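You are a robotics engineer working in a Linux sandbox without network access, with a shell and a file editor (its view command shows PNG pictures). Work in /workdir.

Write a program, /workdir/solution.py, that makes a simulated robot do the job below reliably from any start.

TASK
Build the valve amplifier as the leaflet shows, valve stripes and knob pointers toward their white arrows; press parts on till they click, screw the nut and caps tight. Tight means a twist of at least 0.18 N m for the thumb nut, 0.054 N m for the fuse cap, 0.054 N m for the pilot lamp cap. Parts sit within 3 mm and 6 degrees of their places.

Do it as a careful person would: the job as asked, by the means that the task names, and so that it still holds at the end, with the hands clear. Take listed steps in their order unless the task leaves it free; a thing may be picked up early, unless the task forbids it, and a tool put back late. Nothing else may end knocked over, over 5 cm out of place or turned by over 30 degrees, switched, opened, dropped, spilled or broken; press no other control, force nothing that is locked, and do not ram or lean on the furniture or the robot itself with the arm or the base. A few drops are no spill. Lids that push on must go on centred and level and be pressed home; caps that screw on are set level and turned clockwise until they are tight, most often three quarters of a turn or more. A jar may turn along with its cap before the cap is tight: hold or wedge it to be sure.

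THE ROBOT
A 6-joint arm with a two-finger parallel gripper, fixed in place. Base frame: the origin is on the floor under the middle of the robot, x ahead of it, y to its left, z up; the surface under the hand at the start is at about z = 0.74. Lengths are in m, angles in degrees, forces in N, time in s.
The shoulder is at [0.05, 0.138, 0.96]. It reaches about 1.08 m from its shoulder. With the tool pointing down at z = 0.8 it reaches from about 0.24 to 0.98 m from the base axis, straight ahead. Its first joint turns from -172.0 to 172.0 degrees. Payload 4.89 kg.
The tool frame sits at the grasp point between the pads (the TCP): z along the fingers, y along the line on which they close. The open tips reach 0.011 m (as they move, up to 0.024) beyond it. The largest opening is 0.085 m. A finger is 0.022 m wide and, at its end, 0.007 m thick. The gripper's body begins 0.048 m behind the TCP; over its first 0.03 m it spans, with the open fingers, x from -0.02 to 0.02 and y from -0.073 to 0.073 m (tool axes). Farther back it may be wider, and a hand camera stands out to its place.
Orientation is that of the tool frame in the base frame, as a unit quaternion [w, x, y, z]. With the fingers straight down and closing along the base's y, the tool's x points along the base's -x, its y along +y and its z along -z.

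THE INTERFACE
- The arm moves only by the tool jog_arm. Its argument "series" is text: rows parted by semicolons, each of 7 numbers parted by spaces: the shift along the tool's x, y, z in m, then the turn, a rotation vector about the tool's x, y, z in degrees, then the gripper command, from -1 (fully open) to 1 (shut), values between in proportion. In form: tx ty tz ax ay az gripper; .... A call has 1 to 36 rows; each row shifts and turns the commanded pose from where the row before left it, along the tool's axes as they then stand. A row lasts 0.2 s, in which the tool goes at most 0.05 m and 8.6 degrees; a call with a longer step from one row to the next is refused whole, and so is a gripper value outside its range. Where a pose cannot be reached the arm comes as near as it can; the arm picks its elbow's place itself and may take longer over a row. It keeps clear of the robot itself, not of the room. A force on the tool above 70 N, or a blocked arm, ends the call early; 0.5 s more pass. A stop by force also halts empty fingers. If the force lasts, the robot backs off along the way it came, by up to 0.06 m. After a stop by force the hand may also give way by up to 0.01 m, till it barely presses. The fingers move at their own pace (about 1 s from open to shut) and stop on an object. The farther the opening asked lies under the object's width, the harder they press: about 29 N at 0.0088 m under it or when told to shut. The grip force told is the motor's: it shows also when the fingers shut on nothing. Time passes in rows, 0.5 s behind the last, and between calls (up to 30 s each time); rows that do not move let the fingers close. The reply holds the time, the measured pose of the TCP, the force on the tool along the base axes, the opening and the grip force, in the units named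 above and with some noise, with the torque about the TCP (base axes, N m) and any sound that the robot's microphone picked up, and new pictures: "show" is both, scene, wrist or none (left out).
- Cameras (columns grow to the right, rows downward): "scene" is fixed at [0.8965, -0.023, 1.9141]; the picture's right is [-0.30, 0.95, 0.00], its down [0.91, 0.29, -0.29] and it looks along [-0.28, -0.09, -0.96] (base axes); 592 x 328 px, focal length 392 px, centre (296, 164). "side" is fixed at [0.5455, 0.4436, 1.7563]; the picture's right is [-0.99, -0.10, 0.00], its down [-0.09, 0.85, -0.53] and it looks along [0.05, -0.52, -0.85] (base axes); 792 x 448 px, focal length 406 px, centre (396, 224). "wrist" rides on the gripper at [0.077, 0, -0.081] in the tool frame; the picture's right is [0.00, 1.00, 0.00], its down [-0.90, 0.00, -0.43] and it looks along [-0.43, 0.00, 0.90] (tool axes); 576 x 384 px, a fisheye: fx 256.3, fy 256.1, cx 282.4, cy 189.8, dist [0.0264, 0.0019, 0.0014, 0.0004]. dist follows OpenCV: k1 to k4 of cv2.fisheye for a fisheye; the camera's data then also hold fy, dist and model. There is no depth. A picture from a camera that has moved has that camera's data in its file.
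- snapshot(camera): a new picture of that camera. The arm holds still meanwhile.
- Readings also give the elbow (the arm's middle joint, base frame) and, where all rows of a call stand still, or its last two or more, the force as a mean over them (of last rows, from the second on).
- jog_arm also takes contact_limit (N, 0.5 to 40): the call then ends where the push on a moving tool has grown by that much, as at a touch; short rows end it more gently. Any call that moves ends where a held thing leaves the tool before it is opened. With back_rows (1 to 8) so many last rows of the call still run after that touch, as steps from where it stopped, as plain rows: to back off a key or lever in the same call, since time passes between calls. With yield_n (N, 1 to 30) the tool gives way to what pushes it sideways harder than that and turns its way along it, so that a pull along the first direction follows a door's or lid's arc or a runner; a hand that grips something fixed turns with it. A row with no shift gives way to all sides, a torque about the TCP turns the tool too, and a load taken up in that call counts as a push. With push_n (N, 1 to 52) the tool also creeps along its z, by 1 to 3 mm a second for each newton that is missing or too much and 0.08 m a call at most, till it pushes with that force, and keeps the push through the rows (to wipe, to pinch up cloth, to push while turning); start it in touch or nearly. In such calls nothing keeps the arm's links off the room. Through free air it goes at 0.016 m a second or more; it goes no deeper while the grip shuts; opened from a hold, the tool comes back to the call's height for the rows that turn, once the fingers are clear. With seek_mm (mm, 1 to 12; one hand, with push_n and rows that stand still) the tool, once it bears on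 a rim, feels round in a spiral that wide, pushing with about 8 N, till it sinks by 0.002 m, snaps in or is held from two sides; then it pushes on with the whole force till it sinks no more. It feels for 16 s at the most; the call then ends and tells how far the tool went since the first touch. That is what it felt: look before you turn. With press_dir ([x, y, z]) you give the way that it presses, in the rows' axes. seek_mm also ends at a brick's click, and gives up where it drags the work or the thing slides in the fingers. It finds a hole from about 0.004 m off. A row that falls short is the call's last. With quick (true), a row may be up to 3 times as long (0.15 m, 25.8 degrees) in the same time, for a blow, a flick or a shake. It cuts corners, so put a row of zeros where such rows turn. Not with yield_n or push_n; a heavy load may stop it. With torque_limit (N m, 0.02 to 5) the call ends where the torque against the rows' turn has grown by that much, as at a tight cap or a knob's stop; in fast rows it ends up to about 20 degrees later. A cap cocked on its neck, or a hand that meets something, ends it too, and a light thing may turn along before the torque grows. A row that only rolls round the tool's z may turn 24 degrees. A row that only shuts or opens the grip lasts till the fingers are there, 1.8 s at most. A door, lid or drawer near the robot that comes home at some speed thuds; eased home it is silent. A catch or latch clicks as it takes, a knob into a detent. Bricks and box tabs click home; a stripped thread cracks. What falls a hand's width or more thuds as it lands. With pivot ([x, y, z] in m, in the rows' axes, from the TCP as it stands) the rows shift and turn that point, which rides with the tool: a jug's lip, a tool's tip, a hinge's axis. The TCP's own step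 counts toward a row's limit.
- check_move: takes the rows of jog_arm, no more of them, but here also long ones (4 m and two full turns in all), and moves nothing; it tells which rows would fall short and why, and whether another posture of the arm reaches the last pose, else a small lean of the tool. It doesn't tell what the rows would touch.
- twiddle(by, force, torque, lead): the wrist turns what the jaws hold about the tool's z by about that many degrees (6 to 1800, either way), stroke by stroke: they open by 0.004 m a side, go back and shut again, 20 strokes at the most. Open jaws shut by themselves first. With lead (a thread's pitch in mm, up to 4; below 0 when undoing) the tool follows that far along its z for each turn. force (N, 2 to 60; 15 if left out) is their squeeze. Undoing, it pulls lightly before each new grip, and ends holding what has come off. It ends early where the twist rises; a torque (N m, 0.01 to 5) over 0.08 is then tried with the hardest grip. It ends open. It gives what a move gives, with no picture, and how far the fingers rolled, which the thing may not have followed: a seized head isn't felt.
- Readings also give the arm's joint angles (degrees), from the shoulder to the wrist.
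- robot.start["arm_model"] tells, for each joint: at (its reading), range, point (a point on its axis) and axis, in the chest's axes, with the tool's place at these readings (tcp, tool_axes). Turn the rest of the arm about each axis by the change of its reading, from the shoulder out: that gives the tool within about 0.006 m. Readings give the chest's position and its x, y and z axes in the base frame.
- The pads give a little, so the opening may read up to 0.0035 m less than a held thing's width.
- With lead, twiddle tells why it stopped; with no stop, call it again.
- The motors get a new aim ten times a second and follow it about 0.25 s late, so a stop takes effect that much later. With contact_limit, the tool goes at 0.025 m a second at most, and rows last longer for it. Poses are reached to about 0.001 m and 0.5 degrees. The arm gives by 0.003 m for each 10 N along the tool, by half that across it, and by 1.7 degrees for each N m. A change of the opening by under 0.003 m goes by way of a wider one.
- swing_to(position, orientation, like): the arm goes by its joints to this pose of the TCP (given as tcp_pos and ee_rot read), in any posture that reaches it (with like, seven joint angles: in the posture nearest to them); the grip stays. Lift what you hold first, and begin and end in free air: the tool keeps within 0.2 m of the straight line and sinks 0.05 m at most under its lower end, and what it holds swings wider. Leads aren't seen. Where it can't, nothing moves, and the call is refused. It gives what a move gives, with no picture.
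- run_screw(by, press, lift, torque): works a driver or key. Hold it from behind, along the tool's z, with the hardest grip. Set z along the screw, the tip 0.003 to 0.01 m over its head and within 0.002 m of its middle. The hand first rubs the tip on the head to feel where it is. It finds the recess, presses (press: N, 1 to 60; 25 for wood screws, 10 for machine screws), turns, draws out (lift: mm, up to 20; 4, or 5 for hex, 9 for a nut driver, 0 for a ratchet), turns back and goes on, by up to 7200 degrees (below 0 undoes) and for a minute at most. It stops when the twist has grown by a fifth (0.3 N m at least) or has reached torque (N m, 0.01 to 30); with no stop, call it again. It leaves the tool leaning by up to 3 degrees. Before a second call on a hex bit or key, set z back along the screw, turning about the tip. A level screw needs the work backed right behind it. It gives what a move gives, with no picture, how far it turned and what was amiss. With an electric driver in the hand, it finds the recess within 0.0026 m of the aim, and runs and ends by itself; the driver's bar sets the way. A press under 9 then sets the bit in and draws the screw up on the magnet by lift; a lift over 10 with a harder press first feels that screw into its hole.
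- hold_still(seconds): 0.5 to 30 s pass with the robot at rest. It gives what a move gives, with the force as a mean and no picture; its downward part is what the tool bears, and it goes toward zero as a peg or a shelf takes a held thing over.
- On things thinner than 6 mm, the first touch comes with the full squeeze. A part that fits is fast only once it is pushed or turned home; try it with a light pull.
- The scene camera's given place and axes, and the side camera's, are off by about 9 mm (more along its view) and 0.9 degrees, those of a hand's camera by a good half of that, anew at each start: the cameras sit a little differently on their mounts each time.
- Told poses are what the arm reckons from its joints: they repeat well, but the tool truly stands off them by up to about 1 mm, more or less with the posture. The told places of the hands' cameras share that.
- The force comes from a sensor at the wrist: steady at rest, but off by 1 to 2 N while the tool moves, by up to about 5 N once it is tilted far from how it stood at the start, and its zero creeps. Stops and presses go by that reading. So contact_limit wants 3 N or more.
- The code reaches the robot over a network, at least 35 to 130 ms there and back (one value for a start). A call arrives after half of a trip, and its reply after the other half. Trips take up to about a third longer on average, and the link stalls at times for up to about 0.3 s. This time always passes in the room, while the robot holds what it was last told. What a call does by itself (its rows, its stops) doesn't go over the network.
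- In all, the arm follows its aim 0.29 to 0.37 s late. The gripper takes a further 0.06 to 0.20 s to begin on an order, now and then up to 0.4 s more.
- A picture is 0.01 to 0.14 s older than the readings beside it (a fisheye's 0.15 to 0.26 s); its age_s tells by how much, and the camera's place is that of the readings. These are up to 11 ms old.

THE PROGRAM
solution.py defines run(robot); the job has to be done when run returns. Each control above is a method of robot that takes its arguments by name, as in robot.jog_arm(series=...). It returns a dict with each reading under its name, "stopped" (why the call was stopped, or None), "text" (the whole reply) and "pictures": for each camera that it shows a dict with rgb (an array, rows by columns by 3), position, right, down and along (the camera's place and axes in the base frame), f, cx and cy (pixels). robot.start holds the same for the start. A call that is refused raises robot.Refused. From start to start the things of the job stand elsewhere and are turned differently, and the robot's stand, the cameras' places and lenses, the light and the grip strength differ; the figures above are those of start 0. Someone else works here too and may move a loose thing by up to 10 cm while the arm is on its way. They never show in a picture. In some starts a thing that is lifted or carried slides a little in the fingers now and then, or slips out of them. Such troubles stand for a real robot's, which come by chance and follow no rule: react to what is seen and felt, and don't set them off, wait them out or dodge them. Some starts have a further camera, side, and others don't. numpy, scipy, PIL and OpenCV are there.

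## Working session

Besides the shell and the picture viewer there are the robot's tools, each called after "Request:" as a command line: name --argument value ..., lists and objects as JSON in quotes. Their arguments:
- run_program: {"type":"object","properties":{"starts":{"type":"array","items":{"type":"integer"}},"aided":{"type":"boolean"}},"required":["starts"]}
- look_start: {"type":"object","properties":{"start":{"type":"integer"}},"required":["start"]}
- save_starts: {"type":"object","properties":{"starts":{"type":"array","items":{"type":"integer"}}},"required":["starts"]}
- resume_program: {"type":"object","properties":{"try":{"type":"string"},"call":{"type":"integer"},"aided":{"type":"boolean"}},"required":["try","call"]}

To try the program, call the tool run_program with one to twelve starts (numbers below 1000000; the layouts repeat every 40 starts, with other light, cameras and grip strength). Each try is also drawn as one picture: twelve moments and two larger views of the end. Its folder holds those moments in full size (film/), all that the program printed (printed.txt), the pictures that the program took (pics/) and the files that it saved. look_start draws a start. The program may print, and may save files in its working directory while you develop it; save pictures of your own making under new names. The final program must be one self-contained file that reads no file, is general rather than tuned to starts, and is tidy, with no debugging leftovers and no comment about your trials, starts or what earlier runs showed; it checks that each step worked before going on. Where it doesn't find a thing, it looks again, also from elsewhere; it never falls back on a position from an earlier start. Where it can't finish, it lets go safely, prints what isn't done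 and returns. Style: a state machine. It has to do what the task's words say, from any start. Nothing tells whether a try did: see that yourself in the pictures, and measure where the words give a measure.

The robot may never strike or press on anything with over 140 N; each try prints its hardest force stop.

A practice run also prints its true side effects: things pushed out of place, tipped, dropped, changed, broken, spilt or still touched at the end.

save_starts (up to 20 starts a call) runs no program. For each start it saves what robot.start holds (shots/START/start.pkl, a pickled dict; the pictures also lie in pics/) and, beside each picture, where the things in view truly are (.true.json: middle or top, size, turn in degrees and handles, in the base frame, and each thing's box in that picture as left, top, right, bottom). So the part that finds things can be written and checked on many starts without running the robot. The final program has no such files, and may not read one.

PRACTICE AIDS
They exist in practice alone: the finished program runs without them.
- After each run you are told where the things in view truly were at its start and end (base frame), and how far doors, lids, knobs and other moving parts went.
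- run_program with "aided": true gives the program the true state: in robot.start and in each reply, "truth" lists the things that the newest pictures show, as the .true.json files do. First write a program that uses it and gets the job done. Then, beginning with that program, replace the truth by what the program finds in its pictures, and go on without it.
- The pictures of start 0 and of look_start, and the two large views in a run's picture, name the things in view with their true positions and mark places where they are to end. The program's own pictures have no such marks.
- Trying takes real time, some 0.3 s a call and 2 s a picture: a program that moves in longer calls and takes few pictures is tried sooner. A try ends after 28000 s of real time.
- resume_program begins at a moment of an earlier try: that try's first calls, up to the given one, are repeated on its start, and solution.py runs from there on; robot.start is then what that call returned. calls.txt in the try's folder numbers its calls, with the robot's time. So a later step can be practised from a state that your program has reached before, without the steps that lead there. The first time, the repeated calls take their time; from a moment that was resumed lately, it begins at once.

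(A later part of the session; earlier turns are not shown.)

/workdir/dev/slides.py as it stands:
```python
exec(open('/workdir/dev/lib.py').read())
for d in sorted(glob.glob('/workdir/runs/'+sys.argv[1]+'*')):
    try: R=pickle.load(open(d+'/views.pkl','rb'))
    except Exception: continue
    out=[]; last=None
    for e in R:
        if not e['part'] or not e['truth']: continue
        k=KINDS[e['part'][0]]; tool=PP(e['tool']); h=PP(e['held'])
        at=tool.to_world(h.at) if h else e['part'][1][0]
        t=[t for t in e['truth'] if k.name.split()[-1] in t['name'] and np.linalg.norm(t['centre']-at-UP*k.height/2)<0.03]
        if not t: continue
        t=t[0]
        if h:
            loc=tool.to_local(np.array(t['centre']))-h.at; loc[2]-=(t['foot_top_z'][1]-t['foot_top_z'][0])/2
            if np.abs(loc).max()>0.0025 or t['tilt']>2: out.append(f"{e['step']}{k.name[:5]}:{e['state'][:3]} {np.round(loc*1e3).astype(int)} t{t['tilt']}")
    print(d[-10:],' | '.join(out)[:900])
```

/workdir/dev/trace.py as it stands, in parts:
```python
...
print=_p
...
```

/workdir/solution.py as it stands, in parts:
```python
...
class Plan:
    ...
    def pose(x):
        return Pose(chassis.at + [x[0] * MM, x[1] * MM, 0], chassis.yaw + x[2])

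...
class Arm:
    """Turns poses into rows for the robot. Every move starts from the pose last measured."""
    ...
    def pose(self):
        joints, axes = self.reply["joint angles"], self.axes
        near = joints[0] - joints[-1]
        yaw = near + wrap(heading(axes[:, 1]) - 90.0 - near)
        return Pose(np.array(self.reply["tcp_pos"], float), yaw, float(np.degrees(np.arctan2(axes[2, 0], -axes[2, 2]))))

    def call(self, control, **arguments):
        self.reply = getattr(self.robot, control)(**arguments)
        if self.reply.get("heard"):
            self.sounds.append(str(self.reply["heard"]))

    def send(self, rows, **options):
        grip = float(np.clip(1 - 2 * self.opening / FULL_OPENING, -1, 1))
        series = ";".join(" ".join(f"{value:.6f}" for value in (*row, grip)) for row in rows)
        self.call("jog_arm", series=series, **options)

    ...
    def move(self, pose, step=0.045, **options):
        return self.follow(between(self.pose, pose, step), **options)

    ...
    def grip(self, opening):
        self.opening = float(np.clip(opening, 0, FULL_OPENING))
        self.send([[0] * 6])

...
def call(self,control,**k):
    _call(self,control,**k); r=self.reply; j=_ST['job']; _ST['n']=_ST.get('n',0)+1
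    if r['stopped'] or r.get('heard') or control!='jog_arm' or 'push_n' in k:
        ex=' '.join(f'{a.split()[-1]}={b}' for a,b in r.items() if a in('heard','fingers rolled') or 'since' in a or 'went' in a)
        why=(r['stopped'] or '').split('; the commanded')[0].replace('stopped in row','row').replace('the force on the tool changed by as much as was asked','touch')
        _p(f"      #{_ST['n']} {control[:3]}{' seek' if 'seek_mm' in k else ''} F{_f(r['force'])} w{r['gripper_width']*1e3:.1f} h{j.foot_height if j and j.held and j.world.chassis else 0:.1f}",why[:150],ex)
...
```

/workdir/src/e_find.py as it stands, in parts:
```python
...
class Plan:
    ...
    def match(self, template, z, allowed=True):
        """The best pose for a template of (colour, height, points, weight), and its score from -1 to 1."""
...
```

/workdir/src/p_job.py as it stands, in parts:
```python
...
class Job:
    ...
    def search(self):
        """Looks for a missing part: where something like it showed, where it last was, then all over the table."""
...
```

Request:
run_program --starts '[0,1,4,5,6,7,8,9]' --aided true

```text
start 0: the program ran to its end; ended at 999 s after 353 calls; force stops 0; side effects: none; picture: runs/018_start0/film.png
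truly, at the start (base frame, m): amplifier chassis middle [0.706, -0.184, 0.793], turned -91.0 degrees; ring transformer middle [0.738, -0.429, 0.755], turned -68.0 degrees; clamping washer middle [0.543, 0.208, 0.773], turned -110.0 degrees; rectifier valve middle [0.565, 0.268, 0.802], turned -90.0 degrees; power valve middle [0.607, 0.184, 0.794], turned -125.0 degrees; power valve middle [0.629, 0.245, 0.794], turned -80.0 degrees; small valve middle [0.563, 0.064, 0.783], turned -135.0 degrees; small valve middle [0.499, 0.087, 0.783], turned -100.0 degrees; valve shield middle [0.541, -0.337, 0.772], turned 13.0 degrees; valve shield middle [0.694, -0.592, 0.772], turned -158.0 degrees; can capacitor middle [0.758, -0.608, 0.765], turned 66.0 degrees; can capacitor middle [0.837, -0.485, 0.765], turned -8.0 degrees; red knob middle [0.551, -0.537, 0.75], turned 139.0 degrees; cream knob middle [0.885, -0.644, 0.75], turned -81.0 degrees; cream knob middle [0.443, -0.564, 0.75], turned 98.0 degrees; black knob middle [0.631, -0.61, 0.75], turned -25.0 degrees
truly, at the end (base frame, m): amplifier chassis middle [0.705, -0.184, 0.793], turned -91.0 degrees; ring transformer middle [0.764, -0.07, 0.812], turned -172.0 degrees; clamping washer middle [0.765, -0.07, 0.828], turned -137.0 degrees; rectifier valve middle [0.565, 0.268, 0.802], turned -90.0 degrees; power valve middle [0.607, 0.184, 0.794], turned -125.0 degrees; power valve middle [0.629, 0.245, 0.794], turned -80.0 degrees; small valve middle [0.563, 0.064, 0.783], turned -135.0 degrees; small valve middle [0.499, 0.087, 0.783], turned -100.0 degrees; valve shield middle [0.541, -0.337, 0.772], turned 13.0 degrees; valve shield middle [0.694, -0.592, 0.772], turned -158.0 degrees; can capacitor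 middle [0.662, -0.434, 0.755], turned 76.0 degrees; can capacitor middle [0.702, -0.116, 0.821], turned 97.0 degrees; red knob middle [0.638, -0.128, 0.81], turned -90.0 degrees; cream knob middle [0.637, -0.248, 0.81], turned -90.0 degrees; cream knob middle [0.637, -0.188, 0.81], turned -91.0 degrees; black knob middle [0.636, -0.308, 0.81], turned -92.0 degrees
left 8 [] 9set_down; 11set_down; 12set_down; 12aim:the arm did not get there (stopped in row 13: the held thing lef; 12search*31

start 1: the program ran to its end; ended at 1289 s after 463 calls; force stops 0; side effects: none; picture: runs/018_start1/film.png
truly, at the start (base frame, m): amplifier chassis middle [0.721, 0.012, 0.793], turned 170.0 degrees; ring transformer middle [0.787, -0.233, 0.755], turned -99.0 degrees; clamping washer middle [0.665, 0.357, 0.773], turned -108.0 degrees; rectifier valve middle [0.685, 0.418, 0.802], turned -88.0 degrees; power valve middle [0.73, 0.336, 0.794], turned -123.0 degrees; power valve middle [0.749, 0.397, 0.794], turned -78.0 degrees; small valve middle [0.69, 0.215, 0.783], turned -133.0 degrees; small valve middle [0.625, 0.235, 0.783], turned -98.0 degrees; valve shield middle [0.956, -0.534, 0.772], turned -173.0 degrees; valve shield middle [0.66, -0.36, 0.772], turned 108.0 degrees; can capacitor middle [0.704, -0.451, 0.765], turned 61.0 degrees; can capacitor middle [0.757, -0.533, 0.765], turned 45.0 degrees; red knob middle [0.635, -0.205, 0.75], turned 62.0 degrees; cream knob middle [0.886, -0.177, 0.75], turned 104.0 degrees; cream knob middle [0.803, -0.33, 0.75], turned -19.0 degrees; black knob middle [0.709, -0.221, 0.75], turned -28.0 degrees
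truly, at the end (base frame, m): amplifier chassis middle [0.72, 0.013, 0.793], turned 170.0 degrees; ring transformer middle [0.822, -0.065, 0.812], turned -174.0 degrees; clamping washer middle [0.823, -0.064, 0.828], turned -105.0 degrees; rectifier valve middle [0.743, -0.058, 0.84], turned 169.0 degrees; power valve middle [0.669, -0.045, 0.832], turned 170.0 degrees; power valve middle [0.595, -0.031, 0.832], turned 170.0 degrees; small valve middle [0.599, 0.037, 0.821], turned 170.0 degrees; small valve middle [0.665, 0.025, 0.821], turned 170.0 degrees; valve shield middle [0.599, 0.037, 0.829], turned -158.0 degrees; valve shield middle [0.665, 0.025, 0.829], turned 108.0 degrees; can capacitor middle [0.788, 0.005, 0.821], turned 46.0 degrees; can capacitor middle [0.728, 0.013, 0.821], turned 59.0 degrees; red knob middle [0.786, 0.07, 0.81], turned 169.0 degrees; cream knob middle [0.668, 0.091, 0.81], turned 170.0 degrees; cream knob middle [0.727, 0.081, 0.81], turned 170.0 degrees; black knob middle [0.609, 0.102, 0.81], turned 170.0 degrees
left 0 [] 2set_down; 5set_down; 7pick:the fingers did not close on the red knob; 12set_down; 19search*2; 19set_down

start 4: the program ran to its end; ended at 1202 s after 412 calls; force stops 0; side effects: none; picture: runs/018_start4/film.png
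truly, at the start (base frame, m): amplifier chassis middle [0.57, -0.395, 0.793], turned -138.0 degrees; ring transformer middle [0.321, -0.255, 0.755], turned 88.0 degrees; clamping washer middle [0.688, -0.002, 0.773], turned -120.0 degrees; fuse middle [0.656, -0.058, 0.768], turned -120.0 degrees; rectifier valve middle [0.72, 0.054, 0.802], turned -100.0 degrees; power valve middle [0.747, -0.036, 0.794], turned -135.0 degrees; power valve middle [0.779, 0.02, 0.794], turned -90.0 degrees; small valve middle [0.684, -0.147, 0.783], turned -145.0 degrees; small valve middle [0.625, -0.113, 0.783], turned -110.0 degrees; valve shield middle [0.356, -0.566, 0.772], turned 43.0 degrees; valve shield middle [0.231, -0.574, 0.772], turned 104.0 degrees; can capacitor middle [0.476, -0.612, 0.765], turned -104.0 degrees; can capacitor middle [0.265, -0.381, 0.765], turned 5.0 degrees; red knob middle [0.278, -0.463, 0.75], turned 59.0 degrees; cream knob middle [0.447, -0.73, 0.75], turned -85.0 degrees; cream knob middle [0.372, -0.796, 0.75], turned 4.0 degrees
truly, at the end (base frame, m): amplifier chassis middle [0.569, -0.394, 0.793], turned -138.0 degrees; ring transformer middle [0.694, -0.361, 0.812], turned 88.0 degrees; clamping washer middle [0.693, -0.361, 0.828], turned -152.0 degrees; fuse middle [0.657, -0.298, 0.814], turned -150.0 degrees; rectifier valve middle [0.639, -0.42, 0.84], turned -138.0 degrees; power valve middle [0.583, -0.47, 0.832], turned -138.0 degrees; power valve middle [0.528, -0.52, 0.832], turned -138.0 degrees; small valve middle [0.476, -0.475, 0.821], turned -137.0 degrees; small valve middle [0.526, -0.43, 0.821], turned -139.0 degrees; valve shield middle [0.476, -0.475, 0.829], turned 43.0 degrees; valve shield middle [0.526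, -0.43, 0.829], turned 133.0 degrees; can capacitor middle [0.574, -0.388, 0.821], turned -104.0 degrees; can capacitor middle [0.618, -0.346, 0.821], turned 154.0 degrees; red knob middle [0.565, -0.307, 0.81], turned -138.0 degrees; cream knob middle [0.52, -0.347, 0.81], turned -137.0 degrees; cream knob middle [0.476, -0.387, 0.81], turned -138.0 degrees
left 0 [] 9set_down; 12set_down

start 5: the program ran to its end; ended at 1265 s after 476 calls; force stops 0; side effects: none; picture: runs/018_start5/film.png
truly, at the start (base frame, m): amplifier chassis middle [0.74, -0.249, 0.793], turned -92.0 degrees; ring transformer middle [0.676, -0.53, 0.755], turned -1.0 degrees; clamping washer middle [0.611, 0.087, 0.773], turned -56.0 degrees; fuse middle [0.646, 0.033, 0.768], turned -56.0 degrees; rectifier valve middle [0.575, 0.14, 0.802], turned -36.0 degrees; power valve middle [0.667, 0.124, 0.794], turned -71.0 degrees; power valve middle [0.632, 0.177, 0.794], turned -26.0 degrees; small valve middle [0.739, 0.018, 0.783], turned -81.0 degrees; small valve middle [0.682, -0.02, 0.783], turned -46.0 degrees; valve shield middle [0.56, -0.718, 0.772], turned 142.0 degrees; valve shield middle [0.873, -0.634, 0.772], turned 141.0 degrees; can capacitor middle [0.503, -0.355, 0.765], turned -19.0 degrees; can capacitor middle [0.48, -0.51, 0.765], turned 15.0 degrees; red knob middle [0.665, -0.675, 0.75], turned 107.0 degrees; cream knob middle [0.536, -0.593, 0.75], turned 99.0 degrees; cream knob middle [0.663, -0.454, 0.75], turned 25.0 degrees
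truly, at the end (base frame, m): amplifier chassis middle [0.739, -0.249, 0.793], turned -92.0 degrees; ring transformer middle [0.801, -0.136, 0.812], turned -91.0 degrees; clamping washer middle [0.801, -0.136, 0.828], turned -59.0 degrees; fuse middle [0.729, -0.119, 0.814], turned -96.0 degrees; rectifier valve middle [0.806, -0.217, 0.84], turned -91.0 degrees; power valve middle [0.802, -0.367, 0.832], turned -91.0 degrees; power valve middle [0.804, -0.292, 0.832], turned -92.0 degrees; small valve middle [0.733, -0.373, 0.821], turned -91.0 degrees; small valve middle [0.735, -0.305, 0.821], turned -92.0 degrees; valve shield middle [0.735, -0.305, 0.829], turned 111.0 degrees; valve shield middle [0.733, -0.373, 0.829], turned -173.0 degrees; can capacitor middle [0.737, -0.181, 0.821], turned 116.0 degrees; can capacitor middle [0.737, -0.241, 0.821], turned 0.0 degrees; red knob middle [0.673, -0.192, 0.81], turned -92.0 degrees; cream knob middle [0.671, -0.252, 0.81], turned -92.0 degrees; cream knob middle [0.669, -0.312, 0.81], turned -92.0 degrees
left 0 [] 4set_down; 5set_down; 6set_down; 7pick:the fingers did not close on the red knob; 7set_down; 18set_down; 19set_down

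start 6: the program ran to its end; ended at 1253 s after 448 calls; force stops 0; side effects: none; picture: runs/018_start6/film.png
truly, at the start (base frame, m): amplifier chassis middle [0.569, -0.153, 0.793], turned 15.0 degrees; ring transformer middle [0.894, -0.498, 0.755], turned -15.0 degrees; clamping washer middle [0.49, 0.17, 0.773], turned -68.0 degrees; fuse middle [0.514, 0.111, 0.768], turned -68.0 degrees; rectifier valve middle [0.466, 0.23, 0.802], turned -48.0 degrees; power valve middle [0.553, 0.195, 0.794], turned -83.0 degrees; power valve middle [0.529, 0.255, 0.794], turned -38.0 degrees; small valve middle [0.6, 0.077, 0.783], turned -93.0 degrees; small valve middle [0.537, 0.051, 0.783], turned -58.0 degrees; valve shield middle [0.685, -0.535, 0.772], turned -2.0 degrees; valve shield middle [0.729, -0.365, 0.772], turned -148.0 degrees; can capacitor middle [0.453, -0.546, 0.765], turned -167.0 degrees; can capacitor middle [0.648, -0.451, 0.765], turned 69.0 degrees; red knob middle [0.793, -0.516, 0.75], turned 78.0 degrees; cream knob middle [0.653, -0.637, 0.75], turned -8.0 degrees; cream knob middle [0.429, -0.381, 0.75], turned 86.0 degrees
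truly, at the end (base frame, m): amplifier chassis middle [0.568, -0.152, 0.793], turned 15.0 degrees; ring transformer middle [0.443, -0.127, 0.812], turned 60.0 degrees; clamping washer middle [0.443, -0.126, 0.828], turned -51.0 degrees; rectifier valve middle [0.517, -0.098, 0.84], turned 14.0 degrees; power valve middle [0.59, -0.078, 0.832], turned 14.0 degrees; power valve middle [0.662, -0.059, 0.832], turned 15.0 degrees; small valve middle [0.689, -0.122, 0.821], turned 15.0 degrees; small valve middle [0.623, -0.14, 0.821], turned 15.0 degrees; valve shield middle [0.689, -0.122, 0.829], turned -2.0 degrees; valve shield middle [0.623, -0.14, 0.829], turned -179.0 degrees; can capacitor middle [0.504, -0.174, 0.821], turned -167.0 degrees; can capacitor middle [0.561, -0.156, 0.821], turned 54.0 degrees; red knob middle [0.533, -0.232, 0.81], turned 14.0 degrees; cream knob middle [0.649, -0.201, 0.81], turned 16.0 degrees; cream knob middle [0.591, -0.217, 0.81], turned 15.0 degrees; black knob middle [0.707, -0.185, 0.81], turned 15.0 degrees
left 0 [] 0set_down; 2set_down; 3regrip; 3withdraw; 4set_down*2

start 7: the program ran to its end; ended at 2109 s after 452 calls; force stops 0; side effects: none; picture: runs/018_start7/film.png
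truly, at the start (base frame, m): amplifier chassis middle [0.547, -0.033, 0.793], turned -179.0 degrees; ring transformer middle [0.645, -0.294, 0.755], turned -73.0 degrees; clamping washer middle [0.463, 0.254, 0.773], turned -66.0 degrees; fuse middle [0.489, 0.195, 0.768], turned -66.0 degrees; rectifier valve middle [0.437, 0.312, 0.802], turned -46.0 degrees; power valve middle [0.525, 0.282, 0.794], turned -81.0 degrees; power valve middle [0.499, 0.34, 0.794], turned -36.0 degrees; small valve middle [0.577, 0.165, 0.783], turned -91.0 degrees; small valve middle [0.515, 0.137, 0.783], turned -56.0 degrees; valve shield middle [0.544, -0.183, 0.772], turned -95.0 degrees; valve shield middle [0.54, -0.439, 0.772], turned -127.0 degrees; can capacitor middle [0.38, -0.422, 0.765], turned -93.0 degrees; can capacitor middle [0.591, -0.515, 0.765], turned -153.0 degrees; red knob middle [0.475, -0.276, 0.75], turned 126.0 degrees; cream knob middle [0.551, -0.377, 0.75], turned 3.0 degrees; cream knob middle [0.628, -0.454, 0.75], turned -157.0 degrees
truly, at the end (base frame, m): amplifier chassis middle [0.546, -0.033, 0.793], turned -179.0 degrees; ring transformer middle [0.662, -0.088, 0.812], turned -133.0 degrees; clamping washer middle [0.663, -0.088, 0.828], turned -93.0 degrees; rectifier valve middle [0.583, -0.098, 0.84], turned -180.0 degrees; power valve middle [0.508, -0.099, 0.832], turned -179.0 degrees; power valve middle [0.433, -0.101, 0.832], turned -180.0 degrees; small valve middle [0.422, -0.033, 0.821], turned -178.0 degrees; small valve middle [0.49, -0.032, 0.821], turned -180.0 degrees; valve shield middle [0.49, -0.032, 0.829], turned -95.0 degrees; valve shield middle [0.422, -0.033, 0.829], turned 130.0 degrees; can capacitor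 middle [0.614, -0.027, 0.821], turned -93.0 degrees; can capacitor middle [0.554, -0.03, 0.821], turned -154.0 degrees; red knob middle [0.6, 0.037, 0.81], turned -179.0 degrees; cream knob middle [0.54, 0.035, 0.81], turned -179.0 degrees; cream knob middle [0.48, 0.034, 0.81], turned -179.0 degrees; black knob middle [0.42, 0.033, 0.81], turned -177.0 degrees
left 0 [] 2withdraw*5; 4set_down*2; 6set_down

start 8: the program ran to its end; ended at 1183 s after 420 calls; force stops 0; side effects: none; picture: runs/018_start8/film.png
truly, at the start (base frame, m): amplifier chassis middle [0.788, -0.056, 0.793], turned -92.0 degrees; ring transformer middle [0.765, -0.408, 0.755], turned -164.0 degrees; clamping washer middle [0.711, 0.283, 0.773], turned -85.0 degrees; rectifier valve middle [0.706, 0.347, 0.802], turned -65.0 degrees; power valve middle [0.779, 0.289, 0.794], turned -100.0 degrees; power valve middle [0.774, 0.353, 0.794], turned -55.0 degrees; small valve middle [0.79, 0.162, 0.783], turned -110.0 degrees; small valve middle [0.723, 0.156, 0.783], turned -75.0 degrees; valve shield middle [0.789, -0.535, 0.772], turned 132.0 degrees; valve shield middle [0.654, -0.27, 0.772], turned -59.0 degrees; can capacitor middle [0.784, -0.288, 0.765], turned 134.0 degrees; can capacitor middle [0.859, -0.308, 0.765], turned -78.0 degrees; red knob middle [0.465, -0.503, 0.75], turned 10.0 degrees; cream knob middle [0.67, -0.511, 0.75], turned 23.0 degrees; cream knob middle [0.855, -0.576, 0.75], turned -25.0 degrees; black knob middle [0.607, -0.464, 0.75], turned 64.0 degrees
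truly, at the end (base frame, m): amplifier chassis middle [0.787, -0.056, 0.793], turned -92.0 degrees; ring transformer middle [0.849, 0.057, 0.812], turned 91.0 degrees; clamping washer middle [0.849, 0.057, 0.828], turned -143.0 degrees; rectifier valve middle [0.854, -0.023, 0.84], turned -93.0 degrees; power valve middle [0.852, -0.098, 0.832], turned -92.0 degrees; power valve middle [0.85, -0.173, 0.832], turned -91.0 degrees; small valve middle [0.782, -0.18, 0.821], turned -91.0 degrees; small valve middle [0.784, -0.112, 0.821], turned -91.0 degrees; valve shield middle [0.782, -0.18, 0.829], turned 116.0 degrees; valve shield middle [0.784, -0.112, 0.829], turned -60.0 degrees; can capacitor middle [0.785, 0.012, 0.821], turned -106.0 degrees; can capacitor middle [0.786, -0.048, 0.821], turned -93.0 degrees; red knob middle [0.721, 0.001, 0.81], turned -91.0 degrees; cream knob middle [0.719, -0.059, 0.81], turned -91.0 degrees; cream knob middle [0.717, -0.119, 0.81], turned -92.0 degrees; black knob middle [0.716, -0.179, 0.81], turned -92.0 degrees
left 0 [] 6set_down; 9set_down; 10approach:there is no room to grip the black knob; 19set_down

start 9: the program ran to its end; ended at 580 s after 201 calls; force stops 0; side effects: none; picture: runs/018_start9/film.png
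truly, at the start (base frame, m): amplifier chassis middle [0.534, -0.23, 0.793], turned -167.0 degrees; ring transformer middle [0.339, -0.479, 0.755], turned -97.0 degrees; clamping washer middle [0.554, 0.083, 0.773], turned -83.0 degrees; fuse middle [0.562, 0.019, 0.768], turned -83.0 degrees; rectifier valve middle [0.547, 0.146, 0.802], turned -63.0 degrees; power valve middle [0.622, 0.091, 0.794], turned -98.0 degrees; power valve middle [0.614, 0.154, 0.794], turned -53.0 degrees; small valve middle [0.637, -0.037, 0.783], turned -108.0 degrees; small valve middle [0.569, -0.045, 0.783], turned -73.0 degrees; valve shield middle [0.721, -0.477, 0.772], turned 79.0 degrees; valve shield middle [0.408, -0.65, 0.772], turned 20.0 degrees; can capacitor middle [0.644, -0.402, 0.765], turned 75.0 degrees; can capacitor middle [0.517, -0.441, 0.765], turned -43.0 degrees; red knob middle [0.428, -0.512, 0.75], turned 156.0 degrees; cream knob middle [0.534, -0.549, 0.75], turned -167.0 degrees; cream knob middle [0.56, -0.617, 0.75], turned -149.0 degrees
truly, at the end (base frame, m): amplifier chassis middle [0.534, -0.229, 0.793], turned -167.0 degrees; ring transformer middle [0.66, -0.26, 0.812], turned -101.0 degrees; clamping washer middle [0.659, -0.26, 0.828], turned -80.0 degrees; fuse middle [0.557, 0.022, 0.773], turned -75.0 degrees; rectifier valve middle [0.547, 0.146, 0.802], turned -63.0 degrees; power valve middle [0.622, 0.091, 0.794], turned -98.0 degrees; power valve middle [0.614, 0.154, 0.794], turned -53.0 degrees; small valve middle [0.637, -0.037, 0.783], turned -108.0 degrees; small valve middle [0.569, -0.045, 0.783], turned -73.0 degrees; valve shield middle [0.721, -0.477, 0.772], turned 79.0 degrees; valve shield middle [0.408, -0.65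, 0.772], turned 20.0 degrees; can capacitor middle [0.644, -0.402, 0.765], turned 75.0 degrees; can capacitor middle [0.517, -0.441, 0.765], turned -43.0 degrees; red knob middle [0.428, -0.512, 0.75], turned 156.0 degrees; cream knob middle [0.534, -0.549, 0.75], turned -167.0 degrees; cream knob middle [0.56, -0.617, 0.75], turned -149.0 degrees
left 16 [] 0pick:the fingers did not close on the transformer; 4set_down*2; 4search*31
```

```bash
cd /workdir; sort -k2 -n /tmp/mem.log | tail -1; seg(){ awk -v s=$2 '/^[0-9]/{on=($1==s)} on' runs/$1/trace.txt | cut -c1-${4:-135} | head -${3:-40}; }; echo ==7; seg 018_start7 2 200 | grep -E "twi|withdraw" | head -14; echo ==9; seg 018_start9 4 36; echo ==0; seg 018_start0 12 22 260
```

```text
19:25:06 3016 968
==7
      #76 twi F[0.6 -0.5 0.5] w38.0 h36.0  rolled=1080.0
      #77 twi F[0.2 0.1 0.9] w37.6 h35.0  rolled=930.0
      #78 twi F[0.5 0.8 0.4] w37.6 h35.2  rolled=418.0
      #79 twi F[0.6 -0.1 0.7] w37.6 h35.2  rolled=814.0
      #80 twi F[0.3 0.0 0.7] w37.6 h35.9  rolled=658.0
      #81 twi F[0.5 0.0 0.9] w37.2 h36.6 it turns too hard, or the strokes slip, at about 0.36 N m rolled=-216.0
2 thumb nut withdraw #82 t587 r461 at[0.663 -0.089 0.859] y27 l-0 w25.2 h36.6 held[-0.4 0.7 -26.7]
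      #84 twi F[0.4 -0.3 0.5] w38.0 h36.8 the twist at the wrist rose to the torque asked for rolled=15.0
      #85 twi F[0.6 0.1 1.0] w38.0 h36.9  rolled=-195.0
2 thumb nut withdraw #86 t645 r502 at[0.663 -0.089 0.860] y24 l-1 w25.2 h36.9 held[-0.4 0.7 -26.7]
      #88 twi F[0.5 0.3 1.2] w37.6 h36.7 the twist at the wrist rose to the torque asked for rolled=622.0
      #89 twi F[0.6 0.5 1.1] w37.2 h36.8 it turns too hard, or the strokes slip, at about 0.38 N m rolled=-246.0
2 thumb nut withdraw #90 t782 r598 at[0.663 -0.089 0.860] y27 l-0 w25.2 h36.9 held[-0.4 0.7 -26.7]
      #92 twi F[0.3 -0.2 0.7] w38.0 h36.6 the twist at the wrist rose to the torque asked for rolled=408.0
==9
4 fuse approach #111 t405 r367 at[0.639 -0.133 0.878] y-39 l-0 w20.0 part[0.561 0.020 0.752] s1.00
      inspect_racked d[-0.1 0.0 0.0] yaw0.0 lean0.0 s0.62
      inspect_racked d[-0.5 0.8 0.0] yaw0.0 lean0.0 s0.32
4 fuse pick #113 t409 r370 at[0.562 0.020 0.842] y-39 l0 w39.5 part[0.561 0.020 0.752] s1.00
      settle n1 e[0.1 0.3 0.6] -0.1 0.3
      down 42.4 went[0.2 -0.5 -42.8]
4 fuse aim #117 t416 r373 at[0.561 0.020 0.830] y-39 l0 w6.0 h-14.0 held[-0.1 0.0 -47.9]
4 fuse set_down #117 t416 r374 at[0.561 0.020 0.830] y-39 l0 w6.0 h-14.0 held[-0.1 0.0 -47.9]
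      settle n3 e[-0.5 -0.1 0.4] -0.0 0.3
      #122 jog F[0.3 0.2 0.5] w6.0 h-43.9 row 16: touch 
      down 60.0 went[0.3 0.1 -40.3]
4 fuse approach #124 t430 r382 at[0.560 0.020 0.850] y-39 l1 w14.8 part[0.561 0.020 0.752] s1.00
      inspect_racked d[-0.3 -0.1 0.0] yaw0.1 lean0.0 s0.63
      inspect_racked d[-1.0 -0.2 0.0] yaw0.0 lean0.0 s0.36
4 fuse pick #126 t433 r384 at[0.561 0.019 0.842] y-39 l-0 w40.0 part[0.560 0.020 0.752] s1.00
      settle n3 e[0.5 0.1 0.1] 0.0 0.0
      down 41.9 went[-0.6 0.6 -42.6]
4 fuse aim #132 t442 r389 at[0.560 0.020 0.830] y-39 l0 w6.0 h-13.8 held[0.6 -0.0 -47.7]
4 fuse set_down #132 t442 r389 at[0.560 0.020 0.830] y-39 l0 w6.0 h-13.8 held[0.6 -0.0 -47.7]
      settle n2 e[0.1 0.3 -0.3] -0.0 -0.1
      #136 jog F[-0.1 0.1 1.0] w6.0 h-34.1 row 12: touch 
      down 60.0 went[0.3 -0.4 -29.8]
4 fuse approach #138 t454 r395 at[0.561 0.020 0.859] y-39 l0 w14.8 part[0.561 0.020 0.752] s1.00
      inspect_racked d[0.5 0.1 0.0] yaw0.0 lean0.0 s0.63
      inspect_racked d[-2.6 -1.2 0.0] yaw0.0 lean0.0 s0.28
4 fuse search #140 t456 r397 at[0.561 0.020 0.842] y-39 l-0 w40.0
4 fuse search #142 t462 r400 at[0.757 -0.427 0.989] y-29 l-22 w84.8
4 fuse search #144 t467 r403 at[0.522 0.018 0.990] y2 l-0 w84.8
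4 fuse search #146 t470 r405 at[0.608 -0.054 0.991] y-5 l-0 w84.8
4 fuse search #148 t473 r407 at[0.408 -0.052 0.991] y-7 l0 w84.8
4 fuse search #150 t477 r410 at[0.610 0.133 0.992] y12 l-0 w84.8
4 fuse search #152 t481 r413 at[0.410 0.131 0.992] y18 l-0 w84.8
4 fuse search #154 t486 r415 at[0.611 -0.243 0.992] y-22 l0 w84.8
4 fuse search #156 t490 r418 at[0.808 -0.053 0.991] y-4 l0 w84.8
4 fuse search #158 t495 r421 at[0.413 -0.236 0.989] y-30 l0 w84.8
4 fuse search #160 t499 r424 at[0.809 -0.246 0.992] y-17 l-0 w84.8
==0
12 capacitor approach #263 t818 r650 at[0.702 -0.116 0.885] y-30 l-0 w38.8 part[0.759 -0.606 0.740] s0.52
12 capacitor pick #265 t826 r655 at[0.755 -0.607 0.840] y-160 l12 w45.6 part[0.759 -0.607 0.740] s0.59
      settle n3 e[0.3 0.0 0.0] -0.0 -0.1
      down 49.1 went[-0.1 -0.1 -48.8]
12 capacitor set_down #271 t835 r659 at[0.755 -0.608 0.824] y-160 l12 w29.9 h-26.1 held[7.5 -0.0 -53.2]
      settle n2 e[0.2 -0.0 0.3] 0.1 0.3
      #275 jog F[-0.9 0.2 0.6] w29.9 h-56.2 row 16: touch 
      down 60.0 went[0.4 0.5 -40.4]
12 capacitor approach #277 t849 r667 at[0.607 -0.481 0.843] y-160 l12 w38.8 part[0.610 -0.480 0.740] s0.59
12 capacitor pick #279 t852 r671 at[0.610 -0.480 0.844] y-160 l-0 w45.6 part[0.610 -0.479 0.740] s0.79
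      settle n1 e[-0.1 0.1 -0.4] 0.0 -0.1
      down 48.2 went[0.4 0.1 -47.7]
12 capacitor aim #283 t860 r674 at[0.610 -0.479 0.824] y-160 l0 w29.9 h-26.3 held[0.8 0.0 -54.1]
      #284 jog F[-0.8 1.0 -0.1] w15.6 h69.2 row 13: the held thing left the tool heard=thud
   TROUBLE the arm did not get there (stopped in row 13: the held thing left the tool; the commanded pose is now the measured one)
12 capacitor recover #284 t863 r676 at[0.664 -0.310 0.919] y-152 l0 w15.6 h69.2 held[0.8 0.0 -54.1]
12 capacitor search #286 t865 r677 at[0.663 -0.313 0.919] y-152 l-0 w23.5
12 capacitor search #288 t872 r680 at[0.628 -0.293 0.990] y-25 l0 w84.7
12 capacitor search #290 t875 r683 at[0.708 -0.223 0.990] y-17 l0 w84.7
12 capacitor search #292 t878 r685 at[0.511 -0.221 0.990] y-23 l-0 w84.7
12 capacitor search #294 t882 r688 at[0.712 -0.416 0.990] y-30 l-0 w84.7
12 capacitor approach #296 t885 r691 at[0.516 -0.411 0.989] y-39 l0 w84.7 part[0.657 -0.431 0.740] s0.53
```

```bash
cd /workdir; python3 dev/slides.py 018; cat > dev/spins.py <<'E'
import re,glob,sys
for d in sorted(glob.glob('/workdir/runs/'+sys.argv[1]+'*')):
    out=[];m=None;y=None
    for l in open(d+'/trace.txt'):
        if l[0].isdigit():
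            st=l.split(' #')[0].split(); yaw=float(re.search(r' y(-?\d+)',l)[1])
            if st[-1]=='pick': pm=m; py=yaw; first=True
            if st[-1]=='aim' and first: gy=yaw
        r=re.match(r'\s+mark (\S+) c',l)
        if r:
            m0,m=m,float(r[1])
            if st[-1]=='aim' and first: e=(m-(pm+py-gy)+180)%360-180; first=False
            elif st[-1] in('aim','insert'): e=(m-m0+180)%360-180
            else: e=0
            if abs(e)>3: out.append(f"{st[0]}{st[-1][0]}:{e:.0f}")
        if 'left the tool' in l and 'TROUBLE' not in l: out.append(f'{st[0]}SLIP')
        if 'seek' in l: out.append(f'{st[0]}seek')
    print(d[-8:],' '.join(out))
E
python3 dev/spins.py 018; grep -n "twiddle" -A0 runs/018_start7/calls.txt | sed -n 2,6p | cut -c1-600; grep -h twi runs/018_start[0145689]/trace.txt | awk '{print $NF, ($0~/asked/?"T":"-")}' | sed 's/rolled=//' | tr '\n' ' '
```

```text
018_start0 
018_start1 
018_start4 7red k:ins [ 0  0 -1] t4
018_start5 
018_start6 
018_start7 10black:ins [ 1 -1  0] t4
018_start8 
018_start9 
8_start0 12SLIP
8_start1 
8_start4 
8_start5 7a:4 12seek
8_start6 13seek
8_start7 
8_start8 
8_start9 0seek
77:77 307.7 s twiddle
78:78 369.8 s twiddle
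79:79 450.1 s twiddle
80:80 537.9 s twiddle
81:81 585.6 s twiddle
1050.0 - 900.0 - 229.0 T 697.0 T 692.0 T 1080.0 - 920.0 - 483.0 - 0.0 T 827.0 T 702.0 T 1080.0 - 990.0 - 102.0 T 731.0 T 725.0 T 1070.0 - 900.0 - 203.0 T 712.0 T 686.0 T 960.0 - 900.0 - 386.0 T 702.0 T 703.0 T 1050.0 - 900.0 - 224.0 T 688.0 T 726.0 T 1080.0 - 960.0 - 127.0 T 
```

```bash
cd /workdir; cat > dev/x1.py <<'E'

def run(robot):
    arm=Arm(robot); arm.opening=arm.width
    def prove(limit,n=8,by=4.0):
        t0=arm.reply['torque'][2]
        arm.grip(0); t1=arm.reply['torque'][2]; y=arm.pose.yaw
        arm.send([[0,0,0,0,0,by]]*n+[[0]*6]*2,torque_limit=limit)
        print('prove',limit,'tz',t0,t1,arm.reply['torque'][2],'turned %.1f'%(arm.pose.yaw-y),'grip',arm.reply['grasp_force'],'w',arm.width,(arm.reply['stopped'] or '')[:90])
        arm.grip(0.034)
    t=arm.reply['clock']
    arm.call('twiddle',by=1080,force=15,torque=0.2,lead=0.8); r=arm.reply; arm.opening=arm.width
    print(r['clock']-t,r['stopped'],r.get('fingers rolled'),r.get('strokes'),r['text'][-300:])
    for lim in (0.15,0.2,0.25,0.3,0.3): prove(lim)
E
cat src/*.py dev/x1.py > solution.py
```

```text
(no output)
```

Request:
resume_program --try "018_start7" --call 76

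```text
start 7: the program ran to its end; ended at 330 s after 16 calls; force stops 0; side effects: none; picture: runs/019_start7/film.png
truly, at the start (base frame, m): amplifier chassis middle [0.547, -0.033, 0.793], turned -179.0 degrees; ring transformer middle [0.645, -0.294, 0.755], turned -73.0 degrees; clamping washer middle [0.463, 0.254, 0.773], turned -66.0 degrees; fuse middle [0.489, 0.195, 0.768], turned -66.0 degrees; rectifier valve middle [0.437, 0.312, 0.802], turned -46.0 degrees; power valve middle [0.525, 0.282, 0.794], turned -81.0 degrees; power valve middle [0.499, 0.34, 0.794], turned -36.0 degrees; small valve middle [0.577, 0.165, 0.783], turned -91.0 degrees; small valve middle [0.515, 0.137, 0.783], turned -56.0 degrees; valve shield middle [0.544, -0.183, 0.772], turned -95.0 degrees; valve shield middle [0.54, -0.439, 0.772], turned -127.0 degrees; can capacitor middle [0.38, -0.422, 0.765], turned -93.0 degrees; can capacitor middle [0.591, -0.515, 0.765], turned -153.0 degrees; red knob middle [0.475, -0.276, 0.75], turned 126.0 degrees; cream knob middle [0.551, -0.377, 0.75], turned 3.0 degrees; cream knob middle [0.628, -0.454, 0.75], turned -157.0 degrees
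truly, at the end (base frame, m): amplifier chassis middle [0.547, -0.034, 0.793], turned -179.0 degrees; ring transformer middle [0.663, -0.089, 0.812], turned -133.0 degrees; clamping washer middle [0.664, -0.089, 0.828], turned -93.0 degrees; rectifier valve middle [0.437, 0.312, 0.802], turned -46.0 degrees; power valve middle [0.525, 0.282, 0.794], turned -81.0 degrees; power valve middle [0.499, 0.34, 0.794], turned -36.0 degrees; small valve middle [0.577, 0.165, 0.783], turned -91.0 degrees; small valve middle [0.515, 0.137, 0.783], turned -56.0 degrees; valve shield middle [0.544, -0.183, 0.772], turned -95.0 degrees; valve shield middle [0.54, -0.439, 0.772], turned -127.0 degrees; can capacitor middle [0.38, -0.422, 0.765], turned -93.0 degrees; can capacitor middle [0.591, -0.515, 0.765], turned -153.0 degrees; red knob middle [0.475, -0.276, 0.75], turned 126.0 degrees; cream knob middle [0.551, -0.377, 0.75], turned 3.0 degrees; cream knob middle [0.628, -0.454, 0.75], turned -157.0 degrees; black knob middle [0.476, -0.446, 0.75], turned 13.0 degrees
63.599999999999994 None 930.0 6 .76]
torque: [-0.01, 0.03, 0.01]
gripper_width: 0.0376
grasp_force: 0.2
joint angles: [-21.5, 26.1, 0.0, 101.9, 127.6, 89.0, 146.4]
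elbow: [0.236, -0.062, 1.3419]
chest position: [0.0002, 0.0001, 0.9601]
chest axes: [[1.0, 0.0, 0.0], [0.0, 1.0, 0.0], [0.0, 0.0, 1.0]]
fingers rolled: 930.0
strokes: 6
prove 0.15 tz 0.01 0.01 0.03 turned -29.2 grip 24.6 w 0.0244 
prove 0.2 tz 0.01 0.01 0.0 turned -0.0 grip 25.0 w 0.0244 
prove 0.25 tz 0.02 0.01 0.0 turned 0.0 grip 24.6 w 0.0244 
prove 0.3 tz 0.01 0.01 -0.01 turned 0.0 grip 24.7 w 0.0244 
prove 0.3 tz 0.02 0.01 0.01 turned 0.1 grip 24.7 w 0.0244
```

```bash
cd /workdir; cat > dev/x1.py <<'E'

def run(robot):
    arm=Arm(robot); arm.opening=arm.width
    def prove(limit,n=8,by=4.0):
        arm.move(replace(arm.pose,yaw=arm.reply['joint angles'][0]-60))
        arm.grip(0); t1=arm.reply['torque'][2]; y=arm.pose.yaw
        arm.send([[0,0,0,0,0,by]]*n+[[0]*6]*2,torque_limit=limit)
        print('prove',limit,'tz',t1,arm.reply['torque'][2],'turned %.1f'%(arm.pose.yaw-y),'grip',arm.reply['grasp_force'],'w',arm.width,(arm.reply['stopped'] or '')[:90])
        arm.grip(0.036)
    t=arm.reply['clock']
    arm.call('twiddle',by=1080,force=15,torque=0.2,lead=0.8); r=arm.reply; arm.opening=arm.width
    print(r['clock']-t,r['stopped'],r.get('fingers rolled'),r.get('strokes'))
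    for lim in (0.15,0.2,0.25,0.3,0.3): prove(lim)
E
cat src/*.py dev/x1.py > solution.py
```

```text
(no output)
```

Request:
resume_program --try "018_start7" --call 77

```text
start 7: the program ran to its end; ended at 377 s after 21 calls; force stops 0; side effects: none; picture: runs/020_start7/film.png
truly, at the start (base frame, m): amplifier chassis middle [0.547, -0.033, 0.793], turned -179.0 degrees; ring transformer middle [0.645, -0.294, 0.755], turned -73.0 degrees; clamping washer middle [0.463, 0.254, 0.773], turned -66.0 degrees; fuse middle [0.489, 0.195, 0.768], turned -66.0 degrees; rectifier valve middle [0.437, 0.312, 0.802], turned -46.0 degrees; power valve middle [0.525, 0.282, 0.794], turned -81.0 degrees; power valve middle [0.499, 0.34, 0.794], turned -36.0 degrees; small valve middle [0.577, 0.165, 0.783], turned -91.0 degrees; small valve middle [0.515, 0.137, 0.783], turned -56.0 degrees; valve shield middle [0.544, -0.183, 0.772], turned -95.0 degrees; valve shield middle [0.54, -0.439, 0.772], turned -127.0 degrees; can capacitor middle [0.38, -0.422, 0.765], turned -93.0 degrees; can capacitor middle [0.591, -0.515, 0.765], turned -153.0 degrees; red knob middle [0.475, -0.276, 0.75], turned 126.0 degrees; cream knob middle [0.551, -0.377, 0.75], turned 3.0 degrees; cream knob middle [0.628, -0.454, 0.75], turned -157.0 degrees
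truly, at the end (base frame, m): amplifier chassis middle [0.547, -0.034, 0.793], turned -179.0 degrees; ring transformer middle [0.663, -0.089, 0.812], turned -133.0 degrees; clamping washer middle [0.664, -0.089, 0.828], turned -93.0 degrees; rectifier valve middle [0.437, 0.312, 0.802], turned -46.0 degrees; power valve middle [0.525, 0.282, 0.794], turned -81.0 degrees; power valve middle [0.499, 0.34, 0.794], turned -36.0 degrees; small valve middle [0.577, 0.165, 0.783], turned -91.0 degrees; small valve middle [0.515, 0.137, 0.783], turned -56.0 degrees; valve shield middle [0.544, -0.183, 0.772], turned -95.0 degrees; valve shield middle [0.54, -0.439, 0.772], turned -127.0 degrees; can capacitor middle [0.38, -0.422, 0.765], turned -93.0 degrees; can capacitor middle [0.591, -0.515, 0.765], turned -153.0 degrees; red knob middle [0.475, -0.276, 0.75], turned 126.0 degrees; cream knob middle [0.551, -0.377, 0.75], turned 3.0 degrees; cream knob middle [0.628, -0.454, 0.75], turned -157.0 degrees; black knob middle [0.476, -0.446, 0.75], turned 13.0 degrees
35.10000000000002 the twist at the wrist rose to the torque asked for 181.0 4
prove 0.15 tz 0.02 -0.15 turned -1.1 grip 25.0 w 0.0252 stopped in row 2: the torque grew by the amount asked; the commanded pose is now the measu
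prove 0.2 tz 0.02 -0.12 turned -18.2 grip 24.6 w 0.0244 stopped in row 7: the torque grew by the amount asked; the commanded pose is now the measu
prove 0.25 tz 0.01 -0.1 turned -19.1 grip 24.6 w 0.0244 stopped in row 7: the torque grew by the amount asked; the commanded pose is now the measu
prove 0.3 tz 0.0 -0.01 turned -22.3 grip 24.7 w 0.0248 stopped in row 7: the torque grew by the amount asked; the commanded pose is now the measu
prove 0.3 tz 0.01 -0.01 turned -22.2 grip 25.1 w 0.0248 stopped in row 8: the torque grew by the amount asked; the commanded pose is now the measu
```

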